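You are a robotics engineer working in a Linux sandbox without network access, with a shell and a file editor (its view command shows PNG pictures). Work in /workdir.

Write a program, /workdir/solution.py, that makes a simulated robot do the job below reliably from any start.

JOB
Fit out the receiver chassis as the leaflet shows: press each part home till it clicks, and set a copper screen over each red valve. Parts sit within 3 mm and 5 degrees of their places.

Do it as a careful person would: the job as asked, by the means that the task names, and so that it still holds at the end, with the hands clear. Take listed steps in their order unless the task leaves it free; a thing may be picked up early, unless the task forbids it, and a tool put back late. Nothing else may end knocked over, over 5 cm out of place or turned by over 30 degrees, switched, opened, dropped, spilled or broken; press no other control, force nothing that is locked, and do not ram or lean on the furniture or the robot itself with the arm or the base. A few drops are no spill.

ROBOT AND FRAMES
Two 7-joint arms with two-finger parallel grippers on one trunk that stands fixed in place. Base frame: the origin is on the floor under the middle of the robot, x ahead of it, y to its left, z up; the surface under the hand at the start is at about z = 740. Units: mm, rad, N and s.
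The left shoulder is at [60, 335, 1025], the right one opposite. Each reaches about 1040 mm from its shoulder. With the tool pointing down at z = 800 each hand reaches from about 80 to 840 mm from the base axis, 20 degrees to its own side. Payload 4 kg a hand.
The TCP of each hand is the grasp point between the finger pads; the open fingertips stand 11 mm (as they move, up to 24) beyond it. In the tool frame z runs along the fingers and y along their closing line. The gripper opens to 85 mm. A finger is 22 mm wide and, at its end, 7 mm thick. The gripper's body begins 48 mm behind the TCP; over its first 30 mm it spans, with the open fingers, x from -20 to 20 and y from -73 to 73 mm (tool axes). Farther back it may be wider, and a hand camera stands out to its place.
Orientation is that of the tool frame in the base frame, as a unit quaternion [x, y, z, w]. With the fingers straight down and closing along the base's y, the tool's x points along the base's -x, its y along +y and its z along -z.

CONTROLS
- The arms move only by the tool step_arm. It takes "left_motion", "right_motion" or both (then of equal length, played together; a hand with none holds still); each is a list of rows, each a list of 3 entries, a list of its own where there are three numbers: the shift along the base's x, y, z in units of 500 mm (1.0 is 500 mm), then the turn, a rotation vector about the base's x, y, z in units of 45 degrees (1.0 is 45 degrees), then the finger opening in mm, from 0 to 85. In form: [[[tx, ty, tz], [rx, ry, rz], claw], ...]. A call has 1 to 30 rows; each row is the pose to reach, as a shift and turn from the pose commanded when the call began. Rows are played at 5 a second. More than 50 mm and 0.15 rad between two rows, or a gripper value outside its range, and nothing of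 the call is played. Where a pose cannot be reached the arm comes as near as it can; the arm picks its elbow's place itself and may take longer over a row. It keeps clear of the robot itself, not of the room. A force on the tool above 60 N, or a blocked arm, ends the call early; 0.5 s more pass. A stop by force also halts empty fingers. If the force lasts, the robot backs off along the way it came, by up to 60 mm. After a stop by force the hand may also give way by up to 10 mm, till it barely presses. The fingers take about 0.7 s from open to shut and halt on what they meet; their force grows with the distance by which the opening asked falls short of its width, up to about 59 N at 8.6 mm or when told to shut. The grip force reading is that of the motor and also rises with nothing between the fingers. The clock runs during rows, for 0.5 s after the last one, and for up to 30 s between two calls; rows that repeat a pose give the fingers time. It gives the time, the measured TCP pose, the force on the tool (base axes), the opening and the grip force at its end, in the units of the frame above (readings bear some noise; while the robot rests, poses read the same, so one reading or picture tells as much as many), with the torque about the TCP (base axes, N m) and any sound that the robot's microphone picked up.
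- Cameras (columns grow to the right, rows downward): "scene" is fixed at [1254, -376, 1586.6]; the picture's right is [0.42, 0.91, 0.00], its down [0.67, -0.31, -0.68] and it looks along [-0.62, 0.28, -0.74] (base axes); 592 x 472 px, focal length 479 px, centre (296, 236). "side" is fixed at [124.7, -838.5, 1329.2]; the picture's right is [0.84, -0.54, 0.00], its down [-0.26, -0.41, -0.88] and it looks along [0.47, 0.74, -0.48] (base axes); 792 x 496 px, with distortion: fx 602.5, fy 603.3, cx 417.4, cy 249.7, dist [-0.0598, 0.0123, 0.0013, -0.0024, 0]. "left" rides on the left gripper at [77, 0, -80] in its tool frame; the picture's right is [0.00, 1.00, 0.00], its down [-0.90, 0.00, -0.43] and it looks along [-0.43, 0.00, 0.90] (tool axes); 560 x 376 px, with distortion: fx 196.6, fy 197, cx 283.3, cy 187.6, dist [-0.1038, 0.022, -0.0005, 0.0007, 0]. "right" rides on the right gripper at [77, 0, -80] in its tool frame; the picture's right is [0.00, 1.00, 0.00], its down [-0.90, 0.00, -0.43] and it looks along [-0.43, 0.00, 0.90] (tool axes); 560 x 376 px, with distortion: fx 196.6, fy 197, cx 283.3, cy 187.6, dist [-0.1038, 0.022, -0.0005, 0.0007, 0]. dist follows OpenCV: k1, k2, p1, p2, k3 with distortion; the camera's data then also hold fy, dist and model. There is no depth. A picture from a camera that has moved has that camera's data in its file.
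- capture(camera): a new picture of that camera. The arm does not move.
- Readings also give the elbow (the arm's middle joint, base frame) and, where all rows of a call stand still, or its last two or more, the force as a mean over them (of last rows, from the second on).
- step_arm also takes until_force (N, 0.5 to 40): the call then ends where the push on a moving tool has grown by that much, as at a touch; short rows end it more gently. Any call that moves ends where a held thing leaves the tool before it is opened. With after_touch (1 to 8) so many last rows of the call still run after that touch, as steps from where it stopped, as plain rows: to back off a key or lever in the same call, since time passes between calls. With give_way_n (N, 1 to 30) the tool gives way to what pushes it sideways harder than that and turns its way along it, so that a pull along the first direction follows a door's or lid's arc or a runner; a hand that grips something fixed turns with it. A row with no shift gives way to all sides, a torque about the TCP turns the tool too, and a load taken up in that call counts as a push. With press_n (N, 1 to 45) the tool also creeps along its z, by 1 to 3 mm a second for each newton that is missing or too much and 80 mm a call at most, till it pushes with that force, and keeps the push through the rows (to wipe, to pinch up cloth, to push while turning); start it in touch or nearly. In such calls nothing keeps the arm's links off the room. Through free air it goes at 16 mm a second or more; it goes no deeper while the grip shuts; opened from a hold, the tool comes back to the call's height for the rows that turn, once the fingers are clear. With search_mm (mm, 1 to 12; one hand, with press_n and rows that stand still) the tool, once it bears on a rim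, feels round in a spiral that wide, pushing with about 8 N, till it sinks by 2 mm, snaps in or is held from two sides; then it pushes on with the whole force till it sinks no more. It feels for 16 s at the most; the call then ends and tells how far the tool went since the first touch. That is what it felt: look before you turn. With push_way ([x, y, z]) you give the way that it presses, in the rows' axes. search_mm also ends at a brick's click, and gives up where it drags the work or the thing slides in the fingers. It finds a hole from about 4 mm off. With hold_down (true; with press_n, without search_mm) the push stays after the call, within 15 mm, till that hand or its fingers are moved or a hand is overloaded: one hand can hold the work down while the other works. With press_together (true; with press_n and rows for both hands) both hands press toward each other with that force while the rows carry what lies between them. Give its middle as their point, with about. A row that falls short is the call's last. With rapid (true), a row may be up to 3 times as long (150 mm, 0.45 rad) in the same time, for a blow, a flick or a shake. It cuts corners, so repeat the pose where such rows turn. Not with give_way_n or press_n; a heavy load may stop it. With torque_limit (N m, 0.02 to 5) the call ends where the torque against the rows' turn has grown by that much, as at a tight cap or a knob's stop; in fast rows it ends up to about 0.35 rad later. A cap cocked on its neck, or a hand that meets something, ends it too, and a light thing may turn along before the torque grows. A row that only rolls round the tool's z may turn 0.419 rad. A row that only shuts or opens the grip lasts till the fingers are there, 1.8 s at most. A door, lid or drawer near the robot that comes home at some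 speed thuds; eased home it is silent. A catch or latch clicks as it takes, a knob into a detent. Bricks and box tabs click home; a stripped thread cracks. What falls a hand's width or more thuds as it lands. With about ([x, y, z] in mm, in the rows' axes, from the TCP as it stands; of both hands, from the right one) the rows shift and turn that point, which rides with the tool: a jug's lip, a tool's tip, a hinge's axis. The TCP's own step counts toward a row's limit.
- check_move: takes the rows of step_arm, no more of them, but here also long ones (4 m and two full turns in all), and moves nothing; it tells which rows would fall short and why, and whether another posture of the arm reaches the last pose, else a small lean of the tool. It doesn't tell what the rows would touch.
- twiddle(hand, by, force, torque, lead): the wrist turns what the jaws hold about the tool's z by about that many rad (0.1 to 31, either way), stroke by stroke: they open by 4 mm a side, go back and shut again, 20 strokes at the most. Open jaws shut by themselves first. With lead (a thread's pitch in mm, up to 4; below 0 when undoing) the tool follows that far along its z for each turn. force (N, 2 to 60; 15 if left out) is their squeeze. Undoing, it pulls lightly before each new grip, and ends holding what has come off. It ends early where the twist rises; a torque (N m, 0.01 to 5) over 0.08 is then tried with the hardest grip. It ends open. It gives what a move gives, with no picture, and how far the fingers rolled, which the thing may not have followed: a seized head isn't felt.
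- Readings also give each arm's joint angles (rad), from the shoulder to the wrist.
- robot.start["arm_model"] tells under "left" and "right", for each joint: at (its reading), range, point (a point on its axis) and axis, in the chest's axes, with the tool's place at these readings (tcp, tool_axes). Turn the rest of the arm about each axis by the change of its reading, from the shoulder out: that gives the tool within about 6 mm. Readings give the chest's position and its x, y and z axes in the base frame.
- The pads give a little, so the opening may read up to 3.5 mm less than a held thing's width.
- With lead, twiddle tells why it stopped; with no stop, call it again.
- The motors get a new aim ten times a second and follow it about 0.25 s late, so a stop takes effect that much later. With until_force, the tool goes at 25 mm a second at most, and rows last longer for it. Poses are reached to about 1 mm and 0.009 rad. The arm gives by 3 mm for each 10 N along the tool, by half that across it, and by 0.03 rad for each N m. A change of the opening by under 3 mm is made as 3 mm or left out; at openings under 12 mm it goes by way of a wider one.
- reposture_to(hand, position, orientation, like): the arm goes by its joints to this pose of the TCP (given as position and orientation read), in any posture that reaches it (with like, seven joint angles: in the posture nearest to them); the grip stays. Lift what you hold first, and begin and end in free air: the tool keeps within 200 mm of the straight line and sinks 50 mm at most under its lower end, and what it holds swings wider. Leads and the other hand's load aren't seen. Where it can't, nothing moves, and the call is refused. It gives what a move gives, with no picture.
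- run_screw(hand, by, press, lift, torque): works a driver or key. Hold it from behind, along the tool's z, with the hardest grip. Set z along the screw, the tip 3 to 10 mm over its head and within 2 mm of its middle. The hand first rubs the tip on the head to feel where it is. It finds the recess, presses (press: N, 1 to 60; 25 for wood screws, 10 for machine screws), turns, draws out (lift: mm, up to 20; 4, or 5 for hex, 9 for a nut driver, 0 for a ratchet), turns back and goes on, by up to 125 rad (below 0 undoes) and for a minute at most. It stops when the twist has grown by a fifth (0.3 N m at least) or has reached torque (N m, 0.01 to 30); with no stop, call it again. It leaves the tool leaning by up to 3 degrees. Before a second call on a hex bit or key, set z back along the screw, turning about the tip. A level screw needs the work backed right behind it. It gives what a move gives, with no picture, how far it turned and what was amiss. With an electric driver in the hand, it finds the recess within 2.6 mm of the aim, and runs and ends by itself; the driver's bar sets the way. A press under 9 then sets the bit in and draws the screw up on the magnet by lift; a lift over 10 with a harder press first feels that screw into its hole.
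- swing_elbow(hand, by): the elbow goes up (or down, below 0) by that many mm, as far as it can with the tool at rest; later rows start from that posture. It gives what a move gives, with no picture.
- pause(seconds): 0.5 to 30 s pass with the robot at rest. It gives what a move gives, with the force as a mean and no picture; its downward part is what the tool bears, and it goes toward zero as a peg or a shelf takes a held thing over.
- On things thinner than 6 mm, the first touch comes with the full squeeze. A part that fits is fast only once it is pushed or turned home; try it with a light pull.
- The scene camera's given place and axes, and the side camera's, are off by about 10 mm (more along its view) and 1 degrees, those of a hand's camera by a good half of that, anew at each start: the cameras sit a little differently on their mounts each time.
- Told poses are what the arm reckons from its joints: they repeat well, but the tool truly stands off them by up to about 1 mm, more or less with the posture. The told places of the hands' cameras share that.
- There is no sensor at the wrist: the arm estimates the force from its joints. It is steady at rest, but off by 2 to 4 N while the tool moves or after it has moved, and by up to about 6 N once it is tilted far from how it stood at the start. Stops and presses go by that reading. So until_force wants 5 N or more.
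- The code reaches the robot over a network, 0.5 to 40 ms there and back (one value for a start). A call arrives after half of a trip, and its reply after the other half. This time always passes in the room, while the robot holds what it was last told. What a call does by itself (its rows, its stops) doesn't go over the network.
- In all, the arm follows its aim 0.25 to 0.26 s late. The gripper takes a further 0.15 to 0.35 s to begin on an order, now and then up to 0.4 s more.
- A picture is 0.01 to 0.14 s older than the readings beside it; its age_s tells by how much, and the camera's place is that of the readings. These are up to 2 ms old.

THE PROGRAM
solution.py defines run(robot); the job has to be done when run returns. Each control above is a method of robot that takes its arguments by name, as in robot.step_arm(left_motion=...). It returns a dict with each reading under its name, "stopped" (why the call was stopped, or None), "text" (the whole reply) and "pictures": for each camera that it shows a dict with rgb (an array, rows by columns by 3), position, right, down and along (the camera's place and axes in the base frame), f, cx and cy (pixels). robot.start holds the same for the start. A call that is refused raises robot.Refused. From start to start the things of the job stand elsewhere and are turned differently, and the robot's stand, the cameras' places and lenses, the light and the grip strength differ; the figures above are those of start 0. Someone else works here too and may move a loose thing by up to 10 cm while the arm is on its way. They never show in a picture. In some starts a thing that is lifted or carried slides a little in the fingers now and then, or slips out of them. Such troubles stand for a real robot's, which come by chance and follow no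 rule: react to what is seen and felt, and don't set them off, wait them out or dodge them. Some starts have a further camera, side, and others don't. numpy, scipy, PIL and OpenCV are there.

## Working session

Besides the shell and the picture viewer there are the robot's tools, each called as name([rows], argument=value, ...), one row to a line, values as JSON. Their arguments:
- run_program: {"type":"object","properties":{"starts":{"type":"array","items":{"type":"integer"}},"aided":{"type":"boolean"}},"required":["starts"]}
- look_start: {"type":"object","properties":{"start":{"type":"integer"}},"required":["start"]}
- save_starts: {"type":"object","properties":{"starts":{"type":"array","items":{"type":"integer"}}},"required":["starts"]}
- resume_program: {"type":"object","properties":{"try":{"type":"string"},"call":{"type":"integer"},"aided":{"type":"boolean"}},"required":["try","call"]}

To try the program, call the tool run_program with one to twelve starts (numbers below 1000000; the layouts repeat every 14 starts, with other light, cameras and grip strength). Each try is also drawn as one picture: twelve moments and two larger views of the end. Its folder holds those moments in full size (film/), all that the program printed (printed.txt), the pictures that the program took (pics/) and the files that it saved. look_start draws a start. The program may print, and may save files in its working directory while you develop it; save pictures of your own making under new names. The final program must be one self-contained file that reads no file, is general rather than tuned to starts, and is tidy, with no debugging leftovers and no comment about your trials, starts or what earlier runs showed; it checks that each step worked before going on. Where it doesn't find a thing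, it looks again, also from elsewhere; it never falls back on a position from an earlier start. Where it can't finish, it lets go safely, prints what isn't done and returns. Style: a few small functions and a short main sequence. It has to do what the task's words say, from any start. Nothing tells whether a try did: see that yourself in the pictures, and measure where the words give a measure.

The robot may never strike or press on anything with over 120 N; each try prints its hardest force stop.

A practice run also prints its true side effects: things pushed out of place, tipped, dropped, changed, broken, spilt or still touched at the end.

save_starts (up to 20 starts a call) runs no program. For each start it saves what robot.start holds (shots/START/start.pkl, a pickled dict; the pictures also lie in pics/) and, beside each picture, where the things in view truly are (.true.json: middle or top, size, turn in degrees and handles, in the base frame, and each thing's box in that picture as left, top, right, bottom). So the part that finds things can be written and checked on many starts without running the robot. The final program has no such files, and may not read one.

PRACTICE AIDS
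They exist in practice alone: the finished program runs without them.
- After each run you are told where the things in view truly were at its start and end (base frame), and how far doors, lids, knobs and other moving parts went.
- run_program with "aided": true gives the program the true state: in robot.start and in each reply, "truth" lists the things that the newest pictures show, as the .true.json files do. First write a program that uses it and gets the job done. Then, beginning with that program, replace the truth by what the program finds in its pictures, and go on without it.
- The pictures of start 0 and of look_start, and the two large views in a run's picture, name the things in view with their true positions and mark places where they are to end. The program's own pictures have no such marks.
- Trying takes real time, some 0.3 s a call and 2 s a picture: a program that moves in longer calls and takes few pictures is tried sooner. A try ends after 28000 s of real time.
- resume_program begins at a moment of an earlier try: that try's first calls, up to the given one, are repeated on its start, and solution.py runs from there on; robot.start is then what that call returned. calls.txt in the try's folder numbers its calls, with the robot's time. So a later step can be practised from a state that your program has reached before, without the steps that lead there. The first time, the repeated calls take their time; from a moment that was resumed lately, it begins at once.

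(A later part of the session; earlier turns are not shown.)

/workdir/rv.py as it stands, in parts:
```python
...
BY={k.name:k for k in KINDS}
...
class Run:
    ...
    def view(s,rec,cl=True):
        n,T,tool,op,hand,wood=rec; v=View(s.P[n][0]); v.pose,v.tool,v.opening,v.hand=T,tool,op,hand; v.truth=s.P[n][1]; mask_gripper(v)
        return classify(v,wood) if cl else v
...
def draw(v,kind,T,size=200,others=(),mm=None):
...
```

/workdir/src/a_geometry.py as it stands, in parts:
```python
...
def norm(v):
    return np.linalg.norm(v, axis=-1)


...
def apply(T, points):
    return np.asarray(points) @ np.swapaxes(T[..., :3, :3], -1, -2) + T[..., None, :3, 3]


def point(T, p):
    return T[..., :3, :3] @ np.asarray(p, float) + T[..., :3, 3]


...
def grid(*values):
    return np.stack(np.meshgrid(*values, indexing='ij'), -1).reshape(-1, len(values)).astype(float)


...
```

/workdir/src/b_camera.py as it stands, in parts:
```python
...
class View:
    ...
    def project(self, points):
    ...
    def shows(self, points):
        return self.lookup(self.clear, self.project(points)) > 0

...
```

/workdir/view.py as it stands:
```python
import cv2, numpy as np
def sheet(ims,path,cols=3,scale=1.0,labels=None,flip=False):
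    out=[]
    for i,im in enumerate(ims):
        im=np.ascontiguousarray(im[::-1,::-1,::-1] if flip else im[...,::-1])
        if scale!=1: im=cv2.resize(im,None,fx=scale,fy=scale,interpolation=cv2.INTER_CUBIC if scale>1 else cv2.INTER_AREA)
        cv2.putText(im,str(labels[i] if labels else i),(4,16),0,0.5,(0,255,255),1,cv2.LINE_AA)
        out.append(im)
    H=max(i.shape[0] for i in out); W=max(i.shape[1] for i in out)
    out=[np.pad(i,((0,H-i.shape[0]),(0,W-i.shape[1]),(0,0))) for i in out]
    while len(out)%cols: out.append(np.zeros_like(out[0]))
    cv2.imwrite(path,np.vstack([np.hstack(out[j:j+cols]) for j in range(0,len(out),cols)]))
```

```bash
cd /workdir; cat runs/009_start1/log.txt | cut -c1-170 | grep -v "held\|press \(14\|24\)"
```

```text
11#4 chassis [632. 106. 784.] 8.36
81#42 explored [641.5  99.9 784. ] -0.10 [1, -1] True missing [] [8.2 8.  7.6 8.1 8.3 6.6 7.7 9.3 9.2 7.2 7.4 7.3 7.9 7.2 7.9 8.1 7.  7.1]
81#42 large knob left fit [714.7 339.1 760.8] axis [-0.2  0.1 10. ] angle 0.00 [ 2.5  0.  25.1] 1.27
124#50   close [-1.2 -0.  -1.3] 3.72 0.80
130#53   width 40.7 [-2.6  0.4  0.7]
141#62   down None [0.2 0.1 7. ] [-1.3  1.   2.5]
146#65   press 34 None [ 0.9 -0.4  6.4] [-8.2  3.1 33.6]
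148#66   press 45 None [ 2.3 -1.3  2.7] [-10.1   3.6  43.2]
148#67   eased [ 2.4 -1.4  2.5] [-9.9  3.5 43.2]
157#74   seat [ 3.3 -2.3 -0.7] tilt [-7.6  6.7] 0.29 2
157#74 small knob left fit [482.3 254.9 751.9] axis [ 0.1  0.  10. ] angle 0.00 [-2.5  0.  29.1] 1.13
168#80   close [-1.  -0.8 -0.2] 0.74 0.78
173#83   width 27.7 [-1.7  1.   1.7]
183#91   down None [-0.4 -0.1  7.3] [0.2 0.2 2.9]
188#94   press 34 None [ 5.3 -1.5 -1.1] [-4.8  2.1 33.8]
189#95   press 45 None [ 5.2 -1.6 -8.6] [-6.7  5.1 45.1]
190#96   eased [ 5.2 -1.7 -8.6] [-6.8  5.2 45.2]
201#103   seat [ 0.2  0.3 -0.3] tilt [-5.5 -6.2] 0.25 2
201#103 small knob right fit [ 763.  -256.7  756.4] axis [5.1 0.1 8.6] angle -45.00 [-9.5  0.  29.5] 2.51
221#111   close [-0.5 -0.4  0.8] 3.48 0.79
226#114   width 27.7 [1.2 0.5 0.5]
237#121   down None [ 0.4  0.2 13.4] [0.2 0.5 0.4]
245#123   search None [ 3.  -0.7  0.9] [1.1 1.  1.2] stopped in row 5 (right hand): it sank and bears again, or i
250#126   press 34 None [ 3.6 -0.2 -0.8] [-9.9 -8.  33.6]
252#127   press 45 snap [ 4.4 -0.2 -6.4] [-12.6 -10.6  45.7]
252#128   eased [ 4.4 -0.3 -6.4] [-12.6 -10.5  45.6]
265#136   seat [0.1 0.2 1. ] tilt [-3.   0.4] 0.61 2
265#136 fuse right fit [478.7  -5.7 749.1] axis [-8.1  5.7  1.3] angle -15.00 [-11.4   0.   40.3] 2.76
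284#144   close [ 1.3 -0.7 -0.2] 2.95 0.84
290#147   width 17.9 [-0.4  0.6  0.3]
302#155   down None [-0.4 -0.3 13.6] [ 0.2 -0.7  2.3]
310#157   search None [ 1.7 -6.6 -1.5] [ 0.7 -0.9 -0.5] stopped in row 5 (right hand): it sank and bears again, or i
315#160   press 34 None [ 2.2 -7.6 -3.1] [-10.8 -10.1  33.6]
316#161   press 45 None [ 2.6 -6.3 -7.5] [-13.1 -10.7  43.9]
317#162   eased [ 2.6 -6.2 -7.5] [-13.1 -10.7  43.7]
330#169   seat [ 0.1 -0.3 -2.7] tilt [ 8.7 -2.5] 0.38 2
330#169 lamp right detour [ 553.8 -215.3  756.2] axis [ 8.8 -4.8  0.6] angle 90.00 [-22.2   0.   24. ] 5.57
348#175   close [-0.8  0.1  0.1] 7.65 0.73
353#178   width 15.6 [ 0.8 -0.2  1.8]
372#183   laid [ 0.2 -0.1  1.6] [ 0.7 -0.4  1.1]
404#205 everywhere; missing []
404#205 lamp right fit [484.5  22.5 748.6] axis [-10.    0.3  -0. ] angle 45.00 [-19.9   0.   33.9] 3.86
425#214   close [-2.9 -0.8  1.9] 1.77 0.69
430#217   width 15.6 [ 0.   0.2 -0.2]
432#218   MISHAP the part slipped out
434#219 HEARD thud, thud, thud, thud
466#238 everywhere; missing ['lamp']
497#255 everywhere; missing ['lamp']
522#266 everywhere; missing ['lamp']
546#278 everywhere; missing ['lamp']
546#278 capacitor right fit [ 630.  -414.8  754.1] axis [-5.4 -8.4 -0. ] angle -30.00 [-12.    0.   40.7] 1.29
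559#283   close [0.1 0.9 0.9] 0.22 0.81
564#286   width 30.0 [-1.8 -0.1 -0.5]
580#296   down None [2.1 0.3 6.9] [1.6 1.3 0.9]
584#298   search None [2.2 0.4 0.1] [0.9 0.3 1.8] stopped in row 5 (right hand): it sank and bears again, or i
590#301   press 34 None [ 2.9  0.5 -0.9] [-13.5  -8.9  32.6]
591#302   press 45 snap [ 3.4  0.4 -3.8] [-17.9 -12.5  42.5]
592#303   eased [ 3.6  0.5 -4.2] [-17.7 -12.4  42.4]
603#311   seat [-0.1 -0.9 -3.1] tilt [-0.2  1.6] 0.40 2
603#311 capacitor right fit [ 739.2 -157.5  762.2] axis [-5.6 -8.3 -0.1] angle -60.00 [-15.7   0.   32. ] 3.29
609#316   close [-0.3 -0.1 -1.1] 0.68 0.78
614#319   width 29.6 [0.1 0.1 1.5]
617#323 REFUSED reposture_to it found no way there; nothing moved
630#328   down None [0.3 0.1 7.6] [-1.4  0.2 -0.2]
638#330   search None [-0.3 -5.8 -0.4] [-1.7  0.8  1.8] stopped in row 5 (right hand): it sank and bears again, or i
644#333   press 34 None [-0.2 -5.6 -2.7] [-14.5  -8.4  33.1]
645#334   press 45 snap [-0.2 -4.7 -4.1] [-17.9 -10.6  44.1]
646#335   eased [-0.1 -4.7 -4.1] [-17.9 -10.5  44.2]
660#343   seat [0.1 0.  0.2] tilt [0.6 0.2] 0.57 2
660#343 square can right fit [ 612.2 -211.9  782.9] axis [ 0.  0. 10.] angle 15.00 [-3.6  0.  57.9] 0.07
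666#348   close [ 0.5 -0.7 -0.4] 0.10 0.70
671#351   width 31.9 [0.1 0.  2.2]
686#359   down None [ 1.1 -0.4  8.2] [2.5 0.2 2.6]
704#361   search None [1.4 0.8 7.7] [ 1.2 -6.   9.8] None
708#364   eased [2.2 0.5 6.4] [-2.  -9.5 21.8]
716#370   seat [-0.1  3.3  2.6] tilt [ 0.2 -2.6] 0.78 2
716#370 square can left fit [626.7 424.4 782.5] axis [ 0. -0. 10.] angle 0.00 [ 2.5  0.  53.7] 0.30
738#381   close [-0.3  1.2 -0.1] 0.11 0.45
738#381   MISHAP the part is not where it was
758#397 everywhere; missing ['lamp']
790#414 everywhere; missing ['lamp']
812#425 everywhere; missing ['lamp']
835#437 everywhere; missing ['lamp']
835#437 square can left fit [626.7 424.5 782.3] axis [ 0.  0. 10.] angle 0.00 [ 2.5  0.  58.7] 0.30
855#445   close [0.1 1.2 0.5] 0.29 0.43
855#445   MISHAP the part is not where it was
875#461 everywhere; missing ['lamp']
906#478 everywhere; missing ['lamp']
929#489 everywhere; missing ['lamp']
952#501 everywhere; missing ['lamp']
952#501 square can left fit [626.5 424.7 782.6] axis [ 0. -0. 10.] angle 0.00 [-0.   0.  43.7] 0.30
971#509   close [ 0.3 -0.4  0.1] 0.33 0.65
976#512   width 32.3 [-2.6 -0.5  2.7]
990#520   down None [ 0.1 -0.3 15.5] [-2.   1.5  1.6]
998#522   search None [ 6.7 -0.5  9. ] [-1.1  1.   0.7] stopped in row 5 (left hand): it sank and bears again, or is
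1003#525   press 34 None [ 7.2 -0.6  8.7] [-12.4   8.7  34.1]
1005#526   press 45 snap [ 6.7 -0.4  7.4] [-18.1  11.3  44.3]
1006#527   eased [ 6.7 -0.4  7.3] [-18.4  11.6  44.2]
1015#534   seat [-0.1  3.4  1.5] tilt [-0.1 -3.2] 0.72 2
1015#534 blue coil left fit [570.5 503.4 761.4] axis [ 0.  10.   0.1] angle -45.00 [-14.4   0.   67.9] 2.04
1034#541   close [ 0.4 -0.1 -0.4] 0.21 0.83
1039#544   width 29.3 [0.1 2.3 2.6]
1052#552   down None [0.5 0.3 8.4] [-0.8 -1.8 -0.3]
1070#554   search None [4.6 3.5 1.6] [-10.5  -5.3   9. ] None
1075#557   press 34 snap [ 4.5  3.2 -0.5] [-14.6  -5.1  33.1]
1076#558   eased [ 4.6  3.2 -0.5] [-14.7  -5.2  33.1]
1090#567   seat [-0.1  0.1  1.3] tilt [-0.  -0.4] 0.65 2
1090#567 green coil left fit [659.1 569.  754.2] axis [-9.2  3.8  0.1] angle -45.00 [-14.4   0.   67.9] 1.95
1110#575   close [ 0.2  0.4 -0.8] 0.12 0.87
1115#578   width 29.3 [-1.8  0.3  0.3]
1134#585   down None [ 0.2 -1.5  8.7] [-1.7 -0.4  2.4]
1139#587   search None [-0.7 -2.   1.1] [-0.5 -0.4  1.9] stopped in row 5 (left hand): it sank and bears again, or is
1144#590   press 34 snap [ 0.2 -2.7 -0.3] [-7.8  2.2 33.2]
1145#591   eased [ 0.2 -2.7 -0.3] [-7.8  2.1 33.2]
1161#600   seat [-0.1  0.3  2. ] tilt [ 0.1 -0.5] 0.60 2
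1161#600 red valve left fit [626.8 349.9 790.5] axis [-0.1 -0.1 10. ] angle 0.00 [-2.5  0.  65.8] 0.00
1174#608   close [-0.  -0.4 -0.3] 0.39 0.83
1180#611   width 30.4 [-1.8 -0.4 -0.5]
1190#619   down None [-0.  -0.6  9.9] [-1.7  0.2  2.4]
1208#621   search None [0.7 1.2 6.5] [-4.4 -8.1  7. ] None
1211#623   eased [1.3 1.3 2.4] [-6.  -7.3 12. ]
1220#630   seat [ 0.1 -0.2  0.8] tilt [-1.8  1.9] 0.75 2
1220#630 red valve left fit [543.5 587.4 755.1] axis [-8.8  4.8  0.1] angle -30.00 [-11.9   0.   72.6] 1.25
1242#638   close [ 0.7 -0.5 -0.9] 0.46 0.89
1247#641   width 30.8 [-2.3 -0.5 -0.2]
1266#651   down None [ 1.  -0.5  9.4] [-0.8 -1.6  0.1]
1285#653   search None [ 1.  -0.1  5.1] [-9.6  2.8 12. ] None
1289#656   eased [ 1.9 -0.3  0.5] [-13.    4.6  22.8]
1305#662   seat [ 0.  -0.1  0.3] tilt [0.7 0.1] 0.75 2
1305#662 copper screen left fit [807.3  64.6 776.1] axis [ 0.  0. 10.] angle 30.00 [-6.3  0.  74.5] 0.27
1314#668   close [-0.  -0.2  0.9] 0.14 0.58
1319#671   width 42.6 [-1.6 -0.4  0.8]
1333#679   down None [ 0.5 -0.1  8.3] [-2.   0.2  1.1]
1341#681   search None [ 2.7 -2.1 -2.2] [-1.8  0.   0.5] stopped in row 5 (left hand): it sank and bears again, or is
1342#682   eased [ 2.8 -2.2 -2.3] [-1.8  0.1  0.6]
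1349#688   seat [ 1.1 -0.  -0.3] tilt [ 0.1 -0. ] 0.49 2
1349#688 copper screen right fit [ 900.4 -310.7  776.9] axis [-0.  0. 10.] angle -30.00 [ 1.2  0.  59.5] 0.57
1370#696   close [ 1.7 -0.5 -1.3] 0.94 0.86
1375#699   width 42.2 [0.2 0.4 0.9]
1378#703 REFUSED reposture_to it found no way there; nothing moved
1380#705 REFUSED reposture_to it found no way there; nothing moved
1381#707 REFUSED reposture_to it found no way there; nothing moved
1381#707   MISHAP no way there
1383#708 HEARD thud, thud
1412#726 everywhere; missing ['copper screen', 'lamp']
1441#743 everywhere; missing ['lamp']
1464#754 everywhere; missing ['lamp']
1485#765 everywhere; missing ['lamp']
1485#765 gold valve right detour [813.7 -91.5 755.1] axis [ 8.6  5.2 -0. ] angle 105.00 [-18.    0.   35.8] 3.87
1496#771   close [-0.5 -0.2 -1.9] 0.24 0.82
1502#774   width 30.4 [-0.4 -0.6  1.6]
1519#780   laid [ 0.  -0.3 -2.2] [ 0.2 -1.7  2.2]
1550#801 everywhere; missing ['gold valve', 'lamp']
1580#818 everywhere; missing ['lamp']
1602#829 everywhere; missing ['lamp']
1624#841 everywhere; missing ['lamp']
1624#841 gold valve left fit [ 603.7 -199.5  763.5] axis [-9.7 -2.3  0.1] angle -45.00 [-14.3   0.   63.8] 1.80
1648#852   close [ 0.5  0.5 -1.6] 0.88 0.84
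1654#855   width 30.4 [-2.  -0.8  0.9]
1656#859 REFUSED reposture_to it found no way there; nothing moved
1656#860 REFUSED reposture_to it found no way there; nothing moved
1656#861 REFUSED reposture_to it found no way there; nothing moved
1656#861   MISHAP no way there
1693#883 everywhere; missing ['gold valve', 'lamp']
1724#900 everywhere; missing ['lamp']
1749#911 everywhere; missing ['lamp']
1771#923 everywhere; missing ['lamp']
1771#923 gold valve left fit [ 598.8 -202.7  763.6] axis [-9.8 -2.2  0.1] angle -45.00 [-14.3   0.   63.8] 1.81
1793#934   close [ 0.3  0.1 -0.2] 0.84 0.85
1798#937   width 30.0 [-1.6 -1.2  1.7]
1801#941 REFUSED reposture_to it found no way there; nothing moved
1801#942 REFUSED reposture_to it found no way there; nothing moved
1801#943 REFUSED reposture_to it found no way there; nothing moved
1801#943   MISHAP no way there
1839#965 everywhere; missing ['gold valve', 'lamp']
1869#982 everywhere; missing ['lamp']
1892#993 everywhere; missing ['lamp']
1913#1005 everywhere; missing ['lamp']
1913#1005 gold valve left fit [ 594.5 -203.4  763.1] axis [-9.7 -2.3  0. ] angle -45.00 [-14.3   0.   53.8] 1.90
1935#1016   close [ 0.9  0.2 -1.8] 0.22 0.86
1940#1019   width 30.8 [-2.3 -1.1  1.1]
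1943#1023 REFUSED reposture_to it found no way there; nothing moved
1943#1024 REFUSED reposture_to it found no way there; nothing moved
1943#1025 REFUSED reposture_to it found no way there; nothing moved
1943#1025   MISHAP no way there
1978#1047 everywhere; missing ['gold valve', 'lamp']
2008#1064 everywhere; missing ['lamp']
2031#1075 everywhere; missing ['lamp']
2053#1087 everywhere; missing ['lamp']
2053#1087 gold valve left fit [ 593.9 -204.   763.8] axis [-9.8 -2.2  0.1] angle -45.00 [-14.3   0.   58.8] 1.78
2075#1098   close [ 0.5  0.2 -0.8] 0.05 0.82
2081#1101   width 30.8 [-0.8 -1.3  2.6]
2084#1105 REFUSED reposture_to it found no way there; nothing moved
2084#1106 REFUSED reposture_to it found no way there; nothing moved
2084#1107 REFUSED reposture_to it found no way there; nothing moved
2084#1107   MISHAP no way there
2118#1129 everywhere; missing ['gold valve', 'lamp']
2149#1146 everywhere; missing ['lamp']
2174#1157 everywhere; missing ['lamp']
2196#1169 everywhere; missing ['lamp']
2196#1169 gold valve left fit [ 591.1 -205.6  763.2] axis [-9.7 -2.2  0.1] angle -45.00 [-14.3   0.   53.8] 1.87
2219#1180   close [ 0.8  0.4 -1.6] 0.74 0.87
2224#1183   width 30.4 [-1.5 -1.5  0.1]
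2227#1187 REFUSED reposture_to it found no way there; nothing moved
2227#1188 REFUSED reposture_to it found no way there; nothing moved
2227#1189 REFUSED reposture_to it found no way there; nothing moved
2227#1189   MISHAP no way there
2262#1211 everywhere; missing ['gold valve', 'lamp']
2291#1228 everywhere; missing ['lamp']
2314#1239 everywhere; missing ['lamp']
2337#1251 everywhere; missing ['lamp']
2337#1251 gold valve left fit [ 589.6 -205.4  763.2] axis [-9.8 -2.1  0.1] angle -45.00 [-14.3   0.   53.8] 1.88
2359#1262   close [ 0.7  0.3 -2.3] 0.43 0.88
2365#1265   width 30.8 [-1.1 -1.   0.7]
2368#1269 REFUSED reposture_to it found no way there; nothing moved
2368#1270 REFUSED reposture_to it found no way there; nothing moved
2368#1271 REFUSED reposture_to it found no way there; nothing moved
2368#1271   MISHAP no way there
2404#1293 everywhere; missing ['gold valve', 'lamp']
2433#1310 everywhere; missing ['lamp']
2457#1321 everywhere; missing ['lamp']
2480#1333 everywhere; missing ['lamp']
2480#1333 gold valve left fit [ 589.9 -207.2  763.3] axis [-9.8 -2.   0.1] angle -45.00 [-14.3   0.   58.8] 1.85
2504#1344   close [ 0.9  0.2 -1.9] 0.67 0.88
2509#1347   width 30.0 [-1.1 -1.   0.3]
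2512#1351 REFUSED reposture_to it found no way there; nothing moved
2512#1352 REFUSED reposture_to it found no way there; nothing moved
2512#1353 REFUSED reposture_to it found no way there; nothing moved
2512#1353   MISHAP no way there
2527#1360 clear valve right fit [ 507.9 -416.2  754.9] axis [  0.2 -10.    0. ] angle -30.00 [-11.9   0.   77.6] 1.10
2542#1366   close [0.2 0.4 0.7] 0.96 0.65
2547#1369   width 30.8 [-0.9 -1.7  0.4]
2563#1379   down None [ 0.2 -0.2  6.5] [ 0.5 -1.   0. ]
2581#1381   search None [-3.1  2.2  4.3] [  3.1 -10.1   8.8] None
2585#1384   eased [-1.5  2.9  0.3] [ -0.6 -14.2  22.7]
2595#1390   seat [ 0.2 -0.   0.6] tilt [ 0.5 -1.9] 0.36 2
2595#1390 clear valve left detour [666.7 635.4 754.6] axis [ 7.3 -6.8 -0. ] angle -90.00 [-16.3   0.   52. ] 3.82
2613#1398   close [-1.6  1.9  3.7] 5.51 0.76
2620#1401   width 30.8 [-1.2  1.3  1.9]
2634#1406   laid [-0.2 -0.1  3.4] [-1.9  0.7  2. ]
2657#1424 everywhere; missing ['lamp']
2690#1441 everywhere; missing ['lamp']
2714#1452 everywhere; missing ['lamp']
2737#1464 everywhere; missing ['lamp']
2737#1464 clear valve left fit [530.6 619.4 754.9] axis [-8.5 -5.3  0.1] angle -60.00 [-15.6   0.   58.9] 2.43
2754#1472   close [-0.1 -0.3  0.1] 0.55 0.87
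2760#1475   width 30.0 [-0.2  1.1  1.4]
2778#1483   down None [1.  0.  6.9] [-0.5  0.7 -2. ]
2791#1485   search snap [-4.6 -2.1  0.8] [ 1.1 -1.9  0.4] stopped in row 5 (left hand): it sank and bears again, or is
2792#1486   eased [-4.6 -2.1  0.8] [ 0.7 -1.6  0.2]
2806#1493   seat [-4.3 -2.4  1. ] tilt [2.9 3.1] 0.49 2
2817#1498 done
```

```bash
cd /workdir; ls runs/009_start0 runs/009_start0/film; head -30 runs/009_start0/calls.txt | cut -c1-300; grep -n "REFUSED\|MISHAP\|STOP\|HEARD\|SHORT" runs/009_start105/log.txt | cut -c1-200
```

```text
runs/009_start0:
calls.txt
film
film.png
fits.pkl
log.txt
pics
pics.pkl
printed.txt
solution.py

runs/009_start0/film:
00_0s.png
01_44s.png
02_121s.png
03_173s.png
04_274s.png
05_388s.png
06_604s.png
07_840s.png
08_1051s.png
09_1230s.png
10_1514s.png
11_1734s.png
1 5.3 s reposture_to
2 8.2 s reposture_to
3 10.5 s reposture_to
4 12.8 s reposture_to
5 12.8 s capture
6 21.1 s reposture_to
7 26.2 s reposture_to
8 26.2 s capture
9 28.2 s reposture_to
10 30.1 s reposture_to
11 30.1 s capture
12 31.1 s reposture_to
13 38.6 s reposture_to
14 39.6 s reposture_to
15 39.6 s capture
16 41.9 s reposture_to
17 41.9 s capture
18 44.3 s reposture_to
19 44.3 s capture
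20 46.9 s reposture_to
21 46.9 s capture
22 48.6 s reposture_to
23 48.6 s capture
24 52.0 s reposture_to
25 54.8 s reposture_to
26 57.5 s reposture_to
27 60.2 s reposture_to
28 63.1 s reposture_to
29 63.1 s capture
30 65.3 s reposture_to
58:419#215 STOP step_arm stopped in row 6 (left hand): the force on the tool passed its limit at 60 N (the readings are from after the stop); the commanded pose is now the mea
64:450#234   MISHAP the part is not where it was
69:522#275   MISHAP the part is not where it was
74:593#316   MISHAP the part is not where it was
79:666#357   MISHAP the part is not where it was
84:734#398   MISHAP the part is not where it was
89:807#439   MISHAP the part is not where it was
94:880#480   MISHAP the part is not where it was
99:955#521   MISHAP the part is not where it was
132:1136#608 HEARD pop
202:1577#834 STOP reposture_to stopped (right hand): the held thing left the tool; the commanded pose is now the measured one
203:1577#834 HEARD thud
204:1586#837   MISHAP the part slipped out
211:1676#888 STOP reposture_to stopped (right hand): the arm was blocked; the commanded pose is now the measured one
212:1677#889 STOP reposture_to stopped (right hand): the arm was blocked; the commanded pose is now the measured one
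213:1677#889   MISHAP no way there
229:1827#970 REFUSED reposture_to it found no way there; nothing moved
```

View /workdir/runs/009_start0/film/11_1734s.png

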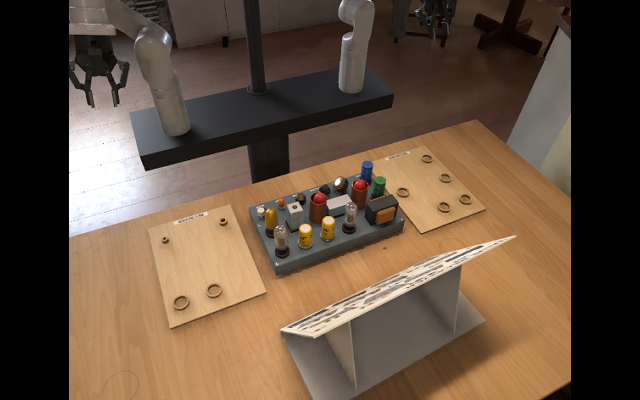

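```bash
cd /workdir; cat runs/009_start105/log.txt | cut -c1-150 | grep -v "held\|press \(14\|24\)\|eased" | sed -n '1,62p;100,190p'
```

```text
13#4 chassis [641. -50. 784.] 12.17
83#42 explored [642.9 -50.3 784. ] -0.05 [1, -1] True missing [] [8.8 8.3 8.3 9.  7.8 7.3 8.1 9.4 8.9 8.  8.  8.3 7.7 8.1 8.3 9.1 6.5 8.6]
83#42 large knob left fit [443.9 290.8 752.7] axis [-0.1  0.1 10. ] angle 0.00 [-2.5  0.  25.1] 1.03
119#47   close [-0.4 -0.1  0.2] 1.47 0.69
125#50   width 40.8 [-0.3 -0.5 -0.6]
135#57   down None [-0.8  0.5  7.2] [-0.7  0.1  0.6]
140#60   press 34 None [ 1.1 -0.8  3.9] [-8.7  6.5 32.2]
142#61   press 45 None [ 2.2 -1.7 -0.2] [-10.3   7.4  41.8]
152#69   seat [ 0.1 -1.   0.9] tilt [-5.   3.5] 0.29 2
152#69 small knob left fit [436.7 192.8 752.1] axis [ 0.1 -0.2 10. ] angle 0.00 [-2.5  0.  29.1] 1.12
159#74   close [-0.8  0.   0.2] 1.45 0.82
164#77   width 27.5 [-0.8  1.   0.8]
175#85   down None [-0.3 -0.1  5.7] [-1.2 -0.8  1.1]
181#88   press 34 None [ 4.4 -2.3 -7. ] [-3.5  2.8 32.7]
182#89   press 45 None [ 4.7 -2.8 -8.6] [-5.9  5.2 44.7]
190#94   seat [ 0.2  0.7 -4.5] tilt [-9.7 -2.5] 0.37 1
190#94 small knob right fit [ 662.3 -551.5  751.6] axis [ 0.   0.2 10. ] angle 0.00 [-2.5  0.  29.1] 1.50
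208#103   close [-0.8 -0.9  0.1] 1.63 0.80
214#106   width 27.2 [0.1 1.9 1.5]
224#114   down None [-0.2 -0.3  6.7] [-0.1  1.1  1.7]
230#117   press 34 None [-2.1  0.6  0.2] [-11.5  -4.7  32.2]
231#118   press 45 None [-0.1  0.3 -9.2] [-14.3  -7.7  44.9]
243#126   seat [ 0.  -0.   0.3] tilt [4.9 4.8] 0.23 2
243#126 fuse right detour [ 451.7 -441.   748.9] axis [-8.7 -4.9  0. ] angle -90.00 [-22.1   0.   24. ] 5.18
259#131   close [-0.3  0.   0. ] 1.63 0.77
265#134   width 18.0 [-0.5  1.2  0.6]
280#140   laid [ 0.1 -0.1 -0.3] [-0.9  0.3  1.4]
313#162 everywhere; missing []
313#162 fuse left detour [491.3  -3.  748.4] axis [-7.6  6.5  0. ] angle -90.00 [-22.1   0.   24. ] 5.18
336#168   close [0.6 0.5 0.6] 1.94 0.60
342#171   width 17.7 [-0.3  0.3  1.6]
355#176   laid [-0.6  0.  -0.2] [-2.1  0.4 -0.1]
380#194 everywhere; missing []
380#194 fuse left fit [487.   39.7 749.8] axis [-7.5 -6.6 -0.5] angle -30.00 [-14.8   0.   40.3] 3.49
393#200   close [-1.1 -0.7 -0.8] 16.81 0.89
399#203   width 17.7 [-2.1  1.3  0.5]
412#211   down None [-1.  -0.8  3.5] [ 0.5 -1.  -0.9]
417#214   press 34 None [-1.6 -2.9 -4.3] [-9.2  7.7 29.8]
419#215 STOP step_arm stopped in row 6 (left hand): the force on the tool passed its limit at 60 N (the readings are from after the stop); the command
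419#215   press 45 None [ -1.6  -3.9 -10.8] [-1.3  0.4 -0.1]
429#223   seat [ 0.1  4.5 -1.6] tilt [ -4.1 -16.8] 0.27 2
429#223 lamp right detour [ 560.  -239.6  750.3] axis [9.8 0.2 1.9] angle 90.00 [-20.7   0.   16. ] 7.30
450#234   close [-1.8 -0.9 -1.9] 11.05 0.08
450#234   MISHAP the part is not where it was
482#253 everywhere; missing ['lamp']
511#270 everywhere; missing []
511#270 lamp right detour [ 559.1 -241.   750.9] axis [10.   0.8  0.1] angle 90.00 [-20.7  -5.   16. ] 6.74
522#275   close [ 0.5  1.  -3.3] 4.58 0.46
522#275   MISHAP the part is not where it was
552#294 everywhere; missing ['lamp']
582#311 everywhere; missing []
582#311 lamp right detour [ 559.3 -241.6  751.2] axis [9.9 1.2 0.2] angle 90.00 [-20.7  -5.   16. ] 6.74
593#316   close [-0.   1.6 -3.6] 8.62 0.45
593#316   MISHAP the part is not where it was
625#335 everywhere; missing ['lamp']
655#352 everywhere; missing []
655#352 lamp right detour [ 559.2 -241.4  751.7] axis [10.   0.4  0.1] angle 90.00 [-20.7  -5.   16. ] 6.74
666#357   close [-0.2  1.6 -4.1] 2.34 0.44
666#357   MISHAP the part is not where it was
696#376 everywhere; missing ['lamp']
723#393 everywhere; missing []
723#393 lamp right detour [ 560.3 -239.8  748.5] axis [10.   0.6  0.6] angle 90.00 [-20.7   0.   16. ] 7.35
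1158#621   close [0.1 0.9 2.4] 1.78 0.48
1163#624   width 32.0 [-0.8  0.6  1.3]
1176#631   down None [-0.4  0.1  8.3] [-0.8  1.4  0.6]
1180#633   search None [-1.2 -0.2  3.6] [-0.5  1.3  0.9] stopped in row 5 (right hand): it sank and bears again, or i
1194#643   seat [-0.4  0.   3. ] tilt [ 0.4 -0.2] 0.81 2
1194#643 blue coil right fit [459.1 402.  754.8] axis [-1.8 -9.8  0. ] angle -30.00 [-12.    0.   41.7] 1.45
1207#651   close [ 1.1  1.  -0. ] 1.04 0.85
1214#654   width 29.9 [-0.8  2.1  0.4]
1238#665   down None [0.8 0.6 1.1] [1.5 0.4 1.8]
1243#668   press 34 snap [ 0.7  0.5 -0.5] [-8.3 -9.3 33.5]
1256#677   seat [ 0.2 -0.1  1.2] tilt [-0.2 -0.2] 0.69 2
1256#677 green coil left fit [705.4 470.4 755.8] axis [-1.9 -9.8  0.1] angle -30.00 [-9.5  0.  66.7] 1.04
1273#685   close [-1.3  0.5 -0.7] 0.54 0.82
1279#688   width 29.9 [-2.6  1.1  1.3]
1292#696   down None [-0.6  1.1 11. ] [-0.1  0.2 -0.7]
1299#698   search None [-1.8  1.4  4. ] [-1.   0.4 -0.1] stopped in row 5 (left hand): it sank and bears again, or is
1304#701   press 34 snap [-0.9  1.8  2.4] [-11.5   7.5  34.8]
1311#706   seat [ 0.  -0.9  0.9] tilt [-1.3  1. ] 0.62 1
1311#706 red valve left fit [627.7 199.8 791.2] axis [ 0.1 -0.1 10. ] angle 0.00 [-2.5  0.  65.8] 0.00
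1325#712   close [ 0.3 -0.  -0.3] 0.80 0.77
1330#715   width 29.9 [-0.6 -0.4  0.7]
1342#723   down None [ 0.1 -0.4  9.3] [-1.3  1.3  1.8]
1360#725   search None [-2.2  3.2  6.2] [-4.6 -4.5  9.2] None
1374#735   seat [ 0.2 -0.4  1.5] tilt [-2.1  5. ] 0.81 2
1374#735 red valve left detour [557.7 171.6 762.8] axis [-2.7 -9.6 -0.2] angle -90.00 [-16.3   0.   42. ] 3.59
1388#740   close [-1.4 -0.  -0.7] 0.22 0.80
1394#743   width 29.9 [-2.5  0.5 -0.4]
1409#748   laid [ 0.5 -0.1 -0.8] [-0.7 -0.3  1.4]
1432#766 everywhere; missing ['lamp']
1464#783 everywhere; missing []
1464#783 red valve left fit [609.5 462.9 756. ] axis [-9.7 -2.3  0.1] angle -60.00 [-15.6   0.   63.9] 2.29
1482#791   close [-0.9  0.2  0.6] 1.08 0.93
1487#794   width 30.9 [-0.7  1.9  0.3]
1507#804   down None [-1.1 -0.4  8.8] [-3.3  2.3  0.6]
1525#806   search None [-9.1  0.2  3.4] [ 4.  -1.8  7.1] None
1530#809   press 34 None [-10.7   0.1   1.8] [-7.8  5.4 33.5]
1532#810   press 45 snap [-6.6 -0.6 -1.9] [-4.1  4.5 41.3]
1546#818   seat [ 0.6 -0.7  0.9] tilt [-6.4  0.1] 0.64 2
1546#818 copper screen right fit [ 920.6 -329.5  777. ] axis [-0.  0. 10.] angle 45.00 [-6.  0. 71.] 0.96
1567#827   close [ 0.4  0.6 -0.1] 0.42 0.60
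1572#830   width 41.5 [0.7 1.  1.5]
1577#834 HEARD thud
1586#837   MISHAP the part slipped out
1617#856 everywhere; missing ['copper screen']
1645#873 everywhere; missing []
1645#873 copper screen right fit [1034.9 -363.2  767.9] axis [-9.   3.8 -2. ] angle -45.00 [-11.   0.  66.] 2.37
1664#881   close [ 8.6  1.7 -6. ] 11.71 0.68
1671#884   width 42.5 [1.4 0.7 1.4]
1676#888 STOP reposture_to stopped (right hand): the arm was blocked; the commanded pose is now the measured one
1677#889 STOP reposture_to stopped (right hand): the arm was blocked; the commanded pose is now the measured one
1677#889   MISHAP no way there
1712#909 everywhere; missing ['copper screen']
1741#926 everywhere; missing []
1741#926 copper screen right fit [1028.5 -363.4  761.3] axis [-9.6  2.8  0.1] angle -30.00 [-8.8  0.  64.5] 1.62
1763#934   close [-0.5  0.7 -0.6] 0.76 0.88
1768#937   width 41.5 [0.9 0.7 0. ]
1789#947   down None [-0.  -0.1 12. ] [-1.4  0.2  0.2]
1794#949   search None [-0.6 -2.9  1.9] [0.4 0.5 0.5] stopped in row 5 (right hand): it sank and bears again, or i
1800#954   seat [0.  0.  0.8] tilt [0.2 0.6] 0.41 1
1800#954 copper screen left fit [829.8 189.3 759.9] axis [-9.9 -1.5  0. ] angle -60.00 [-12.    0.   66.3] 2.40
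1817#962   close [0.1 0.3 0.3] 0.24 0.98
1823#965   width 41.5 [-1.4  1.3  0.7]
1827#970 REFUSED reposture_to it found no way there; nothing moved
1842#975   down None [ 0.1 -0.1 -1.4] [-1.5  1.9 -0.7]
1857#982   seat [-0.1 -0.2 -1. ] tilt [-1.1 -0.1] 0.28 2
1857#982 gold valve right detour [ 799.  -229.9  755.3] axis [10.   0.  -0.2] angle -105.00 [-18.    0.   35.8] 3.81
1882#993   close [-0.  -0.2  1.3] 0.61 0.76
1888#996   width 30.9 [-0.5  0.9  0.1]
1905#1001   laid [0.  0.1 3. ] [0.6 0.  1.2]
1939#1022 everywhere; missing []
1939#1022 gold valve right fit [ 629.1 -332.9  764.6] axis [-9.8 -2.1 -0. ] angle -60.00 [-15.6   0.   48.9] 2.18
1955#1030   close [-2.8 -3.8 -1.1] 12.21 0.57
1961#1033   width 30.9 [0.  1.6 0.1]
1975#1041   down None [-0.6 -1.3  9.2] [-1.5  0.7 -0.8]
1986#1043   search None [-2.4 -5.4  1.8] [-1.1  1.8 -1.6] stopped in row 5 (right hand): it sank and bears again, or i
1992#1046   press 34 None [-2.7 -5.3 -0.5] [-6.2 -0.7 33.6]
1993#1047   press 45 snap [-0.9 -1.8 -3.7] [-1.2  4.8 43.2]
2009#1056   seat [ -3.  -10.    2.8] tilt [3.1 9.1] 0.58 2
2009#1056 clear valve left fit [588.9 278.9 763.2] axis [-0.1 10.   0. ] angle -30.00 [-9.4  0.  72.6] 1.33
2028#1063   close [0.4 0.1 1.1] 0.93 0.73
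2034#1066   width 30.9 [-0.3 -0.8 -3.1]
2053#1075   down None [-0.  -0.8  6.4] [-1.1  0.8  0.2]
2071#1077   search None [-2.3  2.2  3. ] [-5.1 -5.6  7.1] None
2093#1086   seat [ 1.5  2.4 -2.3] tilt [1.1 0.9] 0.38 2
2093#1086 clear valve right fit [ 476.4 -175.9  754.8] axis [-2.7 -9.6 -0. ] angle 45.00 [-14.3   0.   63.8] 2.61
2113#1095   close [0.5 0.6 0.9] 0.42 0.67
2119#1098   width 30.9 [-1.5  0.   0.5]
2137#1106   down None [-0.1  0.6  7.6] [-1.3  0.8  0.7]
2155#1108   search None [-0.2 -3.6  5.1] [-0.4 -7.8  6.2] None
2168#1117   seat [-4.   0.1 -1.7] tilt [3.4 0. ] 0.57 2
2174#1119 done
```

```bash
cd /workdir; export OMP_NUM_THREADS=1 OPENBLAS_NUM_THREADS=1; cat t12.py | head -40; python - <<'E'
from rv import *
for n in ('009_start0','009_start1','009_start105'):
    R=Run(n); last={}
    for p,t in R.P:
        for o in t or []: last[o['name']]=o
    print(n)
    for k,o in last.items(): print({a:b for a,b in o.items() if a!='box'})
E
```

```text
from rv import *
NAMES={'smoothing capacitor':'capacitor','square filter can':'square can'}
for name in ('009_start0','009_start1','009_start105'):
    R=Run(name); print(name)
    for f in R.F:
        if f['tag']=='held' and f['nominal'][2,2]>.95:
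            tr=[t for t in R.P[f['views'][0][0]][1] if NAMES.get(t['name'],t['name'])==f['kind']]; kd=BY[f['kind']]
            if not tr: continue
            c=point(f['nominal'],kd.middle); t=min(tr,key=lambda t:norm(t['centre']-c)); Rt=f['views'][0][2][:3,:3]
            if f['t']>0 and abs(c[0]-642)<90 and abs(c[1]-R.F[0]['T'][1,3])<170:
                print(f"{f['t']:.0f} {kd.name:13s} true-nominal(tool)",(t['centre']-c)@Rt,'true-est',(t['centre']-point(f['T'],kd.middle))@Rt,'tilt',t['tilt'],'est',np.degrees(np.arccos(min(1,f['T'][2,2]))).round())
009_start0
{'name': 'copper screen', 'centre': [642.0, -79.0, 822.0], 'size': [42.0, 42.0, 74.0], 'yaw': 166.0, 'tilt': 2, 'foot_top_z': [784.0, 860.0]}
{'name': 'green coil', 'centre': [642.0, 100.0, 818.0], 'size': [30.0, 30.0, 68.0], 'yaw': 79.0, 'tilt': 0, 'foot_top_z': [784.0, 852.0]}
{'name': 'blue coil', 'centre': [575.0, 100.0, 818.0], 'size': [30.0, 30.0, 68.0], 'yaw': 86.0, 'tilt': 0, 'foot_top_z': [784.0, 852.0]}
{'name': 'red valve', 'centre': [641.0, 40.0, 826.0], 'size': [31.0, 31.0, 84.0], 'yaw': -35.0, 'tilt': 1, 'foot_top_z': [784.0, 869.0]}
{'name': 'gold valve', 'centre': [639.0, -200.0, 824.0], 'size': [31.0, 31.0, 78.0], 'yaw': 166.0, 'tilt': 5, 'foot_top_z': [784.0, 864.0]}
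{'name': 'clear valve', 'centre': [707.0, -20.0, 830.0], 'size': [31.0, 31.0, 92.0], 'yaw': -91.0, 'tilt': 1, 'foot_top_z': [784.0, 876.0]}
{'name': 'square filter can', 'centre': [644.0, -21.0, 808.0], 'size': [32.0, 32.0, 68.0], 'yaw': -174.0, 'tilt': 90, 'foot_top_z': [792.0, 824.0]}
{'name': 'smoothing capacitor', 'centre': [707.0, -80.0, 815.0], 'size': [30.0, 30.0, 62.0], 'yaw': -94.0, 'tilt': 0, 'foot_top_z': [784.0, 846.0]}
{'name': 'large knob', 'centre': [573.0, 21.0, 806.0], 'size': [42.0, 42.0, 22.0], 'yaw': 95.0, 'tilt': 43, 'foot_top_z': [780.0, 831.0]}
{'name': 'small knob', 'centre': [572.0, -23.0, 798.0], 'size': [28.0, 28.0, 22.0], 'yaw': 15.0, 'tilt': 90, 'foot_top_z': [778.0, 818.0]}
009_start1
{'name': 'copper screen', 'centre': [1122.0, -376.0, 761.0], 'size': [42.0, 42.0, 74.0], 'yaw': 72.0, 'tilt': 90, 'foot_top_z': [740.0, 783.0]}
{'name': 'green coil', 'centre': [642.0, 250.0, 818.0], 'size': [30.0, 30.0, 68.0], 'yaw': -124.0, 'tilt': 0, 'foot_top_z': [784.0, 852.0]}
{'name': 'blue coil', 'centre': [575.0, 250.0, 818.0], 'size': [30.0, 30.0, 68.0], 'yaw': -123.0, 'tilt': 0, 'foot_top_z': [784.0, 852.0]}
{'name': 'red valve', 'centre': [643.0, 191.0, 827.0], 'size': [31.0, 31.0, 84.0], 'yaw': -87.0, 'tilt': 2, 'foot_top_z': [784.0, 869.0]}
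{'name': 'gold valve', 'centre': [587.0, -207.0, 764.0], 'size': [31.0, 31.0, 78.0], 'yaw': -78.0, 'tilt': 90, 'foot_top_z': [742.0, 785.0]}
{'name': 'clear valve', 'centre': [705.0, 135.0, 831.0], 'size': [31.0, 31.0, 92.0], 'yaw': -165.0, 'tilt': 8, 'foot_top_z': [783.0, 879.0]}
{'name': 'square filter can', 'centre': [642.0, 130.0, 818.0], 'size': [32.0, 32.0, 68.0], 'yaw': 180.0, 'tilt': 0, 'foot_top_z': [784.0, 852.0]}
{'name': 'smoothing capacitor', 'centre': [707.0, 70.0, 815.0], 'size': [30.0, 30.0, 62.0], 'yaw': -160.0, 'tilt': 0, 'foot_top_z': [784.0, 846.0]}
{'name': 'large knob', 'centre': [584.0, 174.0, 806.0], 'size': [42.0, 42.0, 22.0], 'yaw': 29.0, 'tilt': 44, 'foot_top_z': [777.0, 835.0]}
{'name': 'small knob', 'centre': [575.0, 54.0, 798.0], 'size': [28.0, 28.0, 22.0], 'yaw': -103.0, 'tilt': 0, 'foot_top_z': [787.0, 809.0]}
009_start105
{'name': 'copper screen', 'centre': [642.0, 40.0, 821.0], 'size': [42.0, 42.0, 74.0], 'yaw': 156.0, 'tilt': 180, 'foot_top_z': [784.0, 858.0]}
{'name': 'green coil', 'centre': [642.0, 100.0, 818.0], 'size': [30.0, 30.0, 68.0], 'yaw': 103.0, 'tilt': 0, 'foot_top_z': [784.0, 852.0]}
{'name': 'blue coil', 'centre': [575.0, 100.0, 818.0], 'size': [30.0, 30.0, 68.0], 'yaw': -155.0, 'tilt': 0, 'foot_top_z': [784.0, 852.0]}
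{'name': 'red valve', 'centre': [642.0, 38.0, 827.0], 'size': [31.0, 31.0, 84.0], 'yaw': -90.0, 'tilt': 2, 'foot_top_z': [784.0, 870.0]}
{'name': 'gold valve', 'centre': [642.0, -200.0, 823.0], 'size': [31.0, 31.0, 78.0], 'yaw': -104.0, 'tilt': 0, 'foot_top_z': [784.0, 862.0]}
{'name': 'clear valve', 'centre': [707.0, -200.0, 830.0], 'size': [31.0, 31.0, 92.0], 'yaw': -91.0, 'tilt': 0, 'foot_top_z': [784.0, 876.0]}
{'name': 'square filter can', 'centre': [642.0, -140.0, 818.0], 'size': [32.0, 32.0, 68.0], 'yaw': 0.0, 'tilt': 0, 'foot_top_z': [784.0, 852.0]}
{'name': 'smoothing capacitor', 'centre': [707.0, -80.0, 815.0], 'size': [30.0, 30.0, 62.0], 'yaw': 179.0, 'tilt': 0, 'foot_top_z': [784.0, 846.0]}
{'name': 'large knob', 'centre': [604.0, 18.0, 805.0], 'size': [42.0, 42.0, 22.0], 'yaw': 45.0, 'tilt': 90, 'foot_top_z': [777.0, 834.0]}
{'name': 'small knob', 'centre': [558.0, -91.0, 798.0], 'size': [28.0, 28.0, 22.0], 'yaw': -104.0, 'tilt': 90, 'foot_top_z': [778.0, 817.0]}
```

```bash
cd /workdir
export OMP_NUM_THREADS=1 OPENBLAS_NUM_THREADS=1; cat view.py; cat > t13.py <<'E'
from rv import *
ims=[];lab=[]
for n in ('009_start0','009_start1','009_start105'):
    R=Run(n); f=R.F[0]; C=f['T']; V=[R.view(r,False) for r in f['views']]
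    for (x,y,h) in [(-67,78,16),(-67,10,16),(-67,-46.5,16),(-67,-100,10),(-67,-150,14)]:
        c=point(C,[x,y,h]); vs=sorted([v for v in V if v.shows(c+CUBE*10).all()],key=lambda v:norm(v.eye-c))[:3]
        g=np.arange(-16,16,0.16); P=apply(C,grid(g[::-1]+x,g[::-1]+y,[h])).reshape(len(g),len(g),3)
        im=np.mean([cv2.remap(v.rgb,np.float32(v.project(P)),None,cv2.INTER_CUBIC) for v in vs],0)
        im=(np.clip(im/255,0,1)**.7*255).astype(np.uint8).copy()
        cv2.drawMarker(im,(100,100),(0,255,255),cv2.MARKER_CROSS,10,1)
        ims.append(im); lab.append(f'{x},{y}')
sheet(ims,'tmp/a.png',5,labels=lab)
E
python t13.py
```

```text
import cv2, numpy as np
def sheet(ims,path,cols=3,scale=1.0,labels=None,flip=False):
    out=[]
    for i,im in enumerate(ims):
        im=np.ascontiguousarray(im[::-1,::-1,::-1] if flip else im[...,::-1])
        if scale!=1: im=cv2.resize(im,None,fx=scale,fy=scale,interpolation=cv2.INTER_CUBIC if scale>1 else cv2.INTER_AREA)
        cv2.putText(im,str(labels[i] if labels else i),(4,16),0,0.5,(0,255,255),1,cv2.LINE_AA)
        out.append(im)
    H=max(i.shape[0] for i in out); W=max(i.shape[1] for i in out)
    out=[np.pad(i,((0,H-i.shape[0]),(0,W-i.shape[1]),(0,0))) for i in out]
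    while len(out)%cols: out.append(np.zeros_like(out[0]))
    cv2.imwrite(path,np.vstack([np.hstack(out[j:j+cols]) for j in range(0,len(out),cols)]))
```

View /workdir/tmp/a.png

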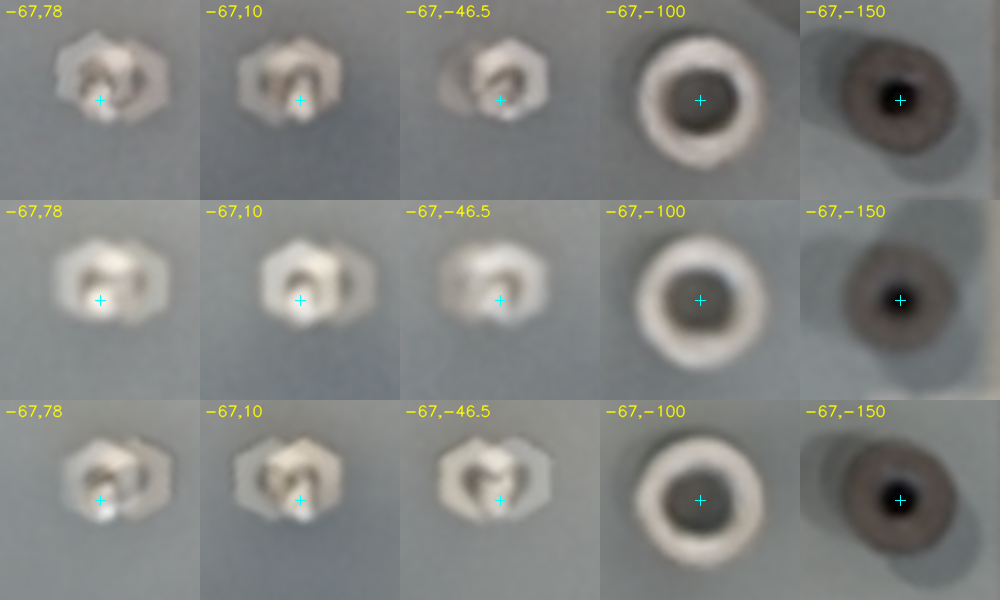

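```bash
cd /workdir; export OMP_NUM_THREADS=1 OPENBLAS_NUM_THREADS=1; cat > t14.py <<'E'
from rv import *
ims=[];lab=[]
for n in ('009_start0','009_start1','009_start105'):
    R=Run(n)
    for f in R.F:
        if f['tag'] in('held','close') and f['kind'] in sys.argv[1].split(','):
            r=f['views'][-1]
            T=f['nominal'] if f['tag']=='held' else f['T']
            ims.append(draw(R.view(r,False),BY[f['kind']],T,size=230,mm=75)); lab.append(f"{n[9:]} {f['t']:.0f} {f['tag']}")
sheet(ims[:24],'tmp/a.png',6,labels=lab)
E
python t14.py fuse,lamp
```

```text
(no output)
```

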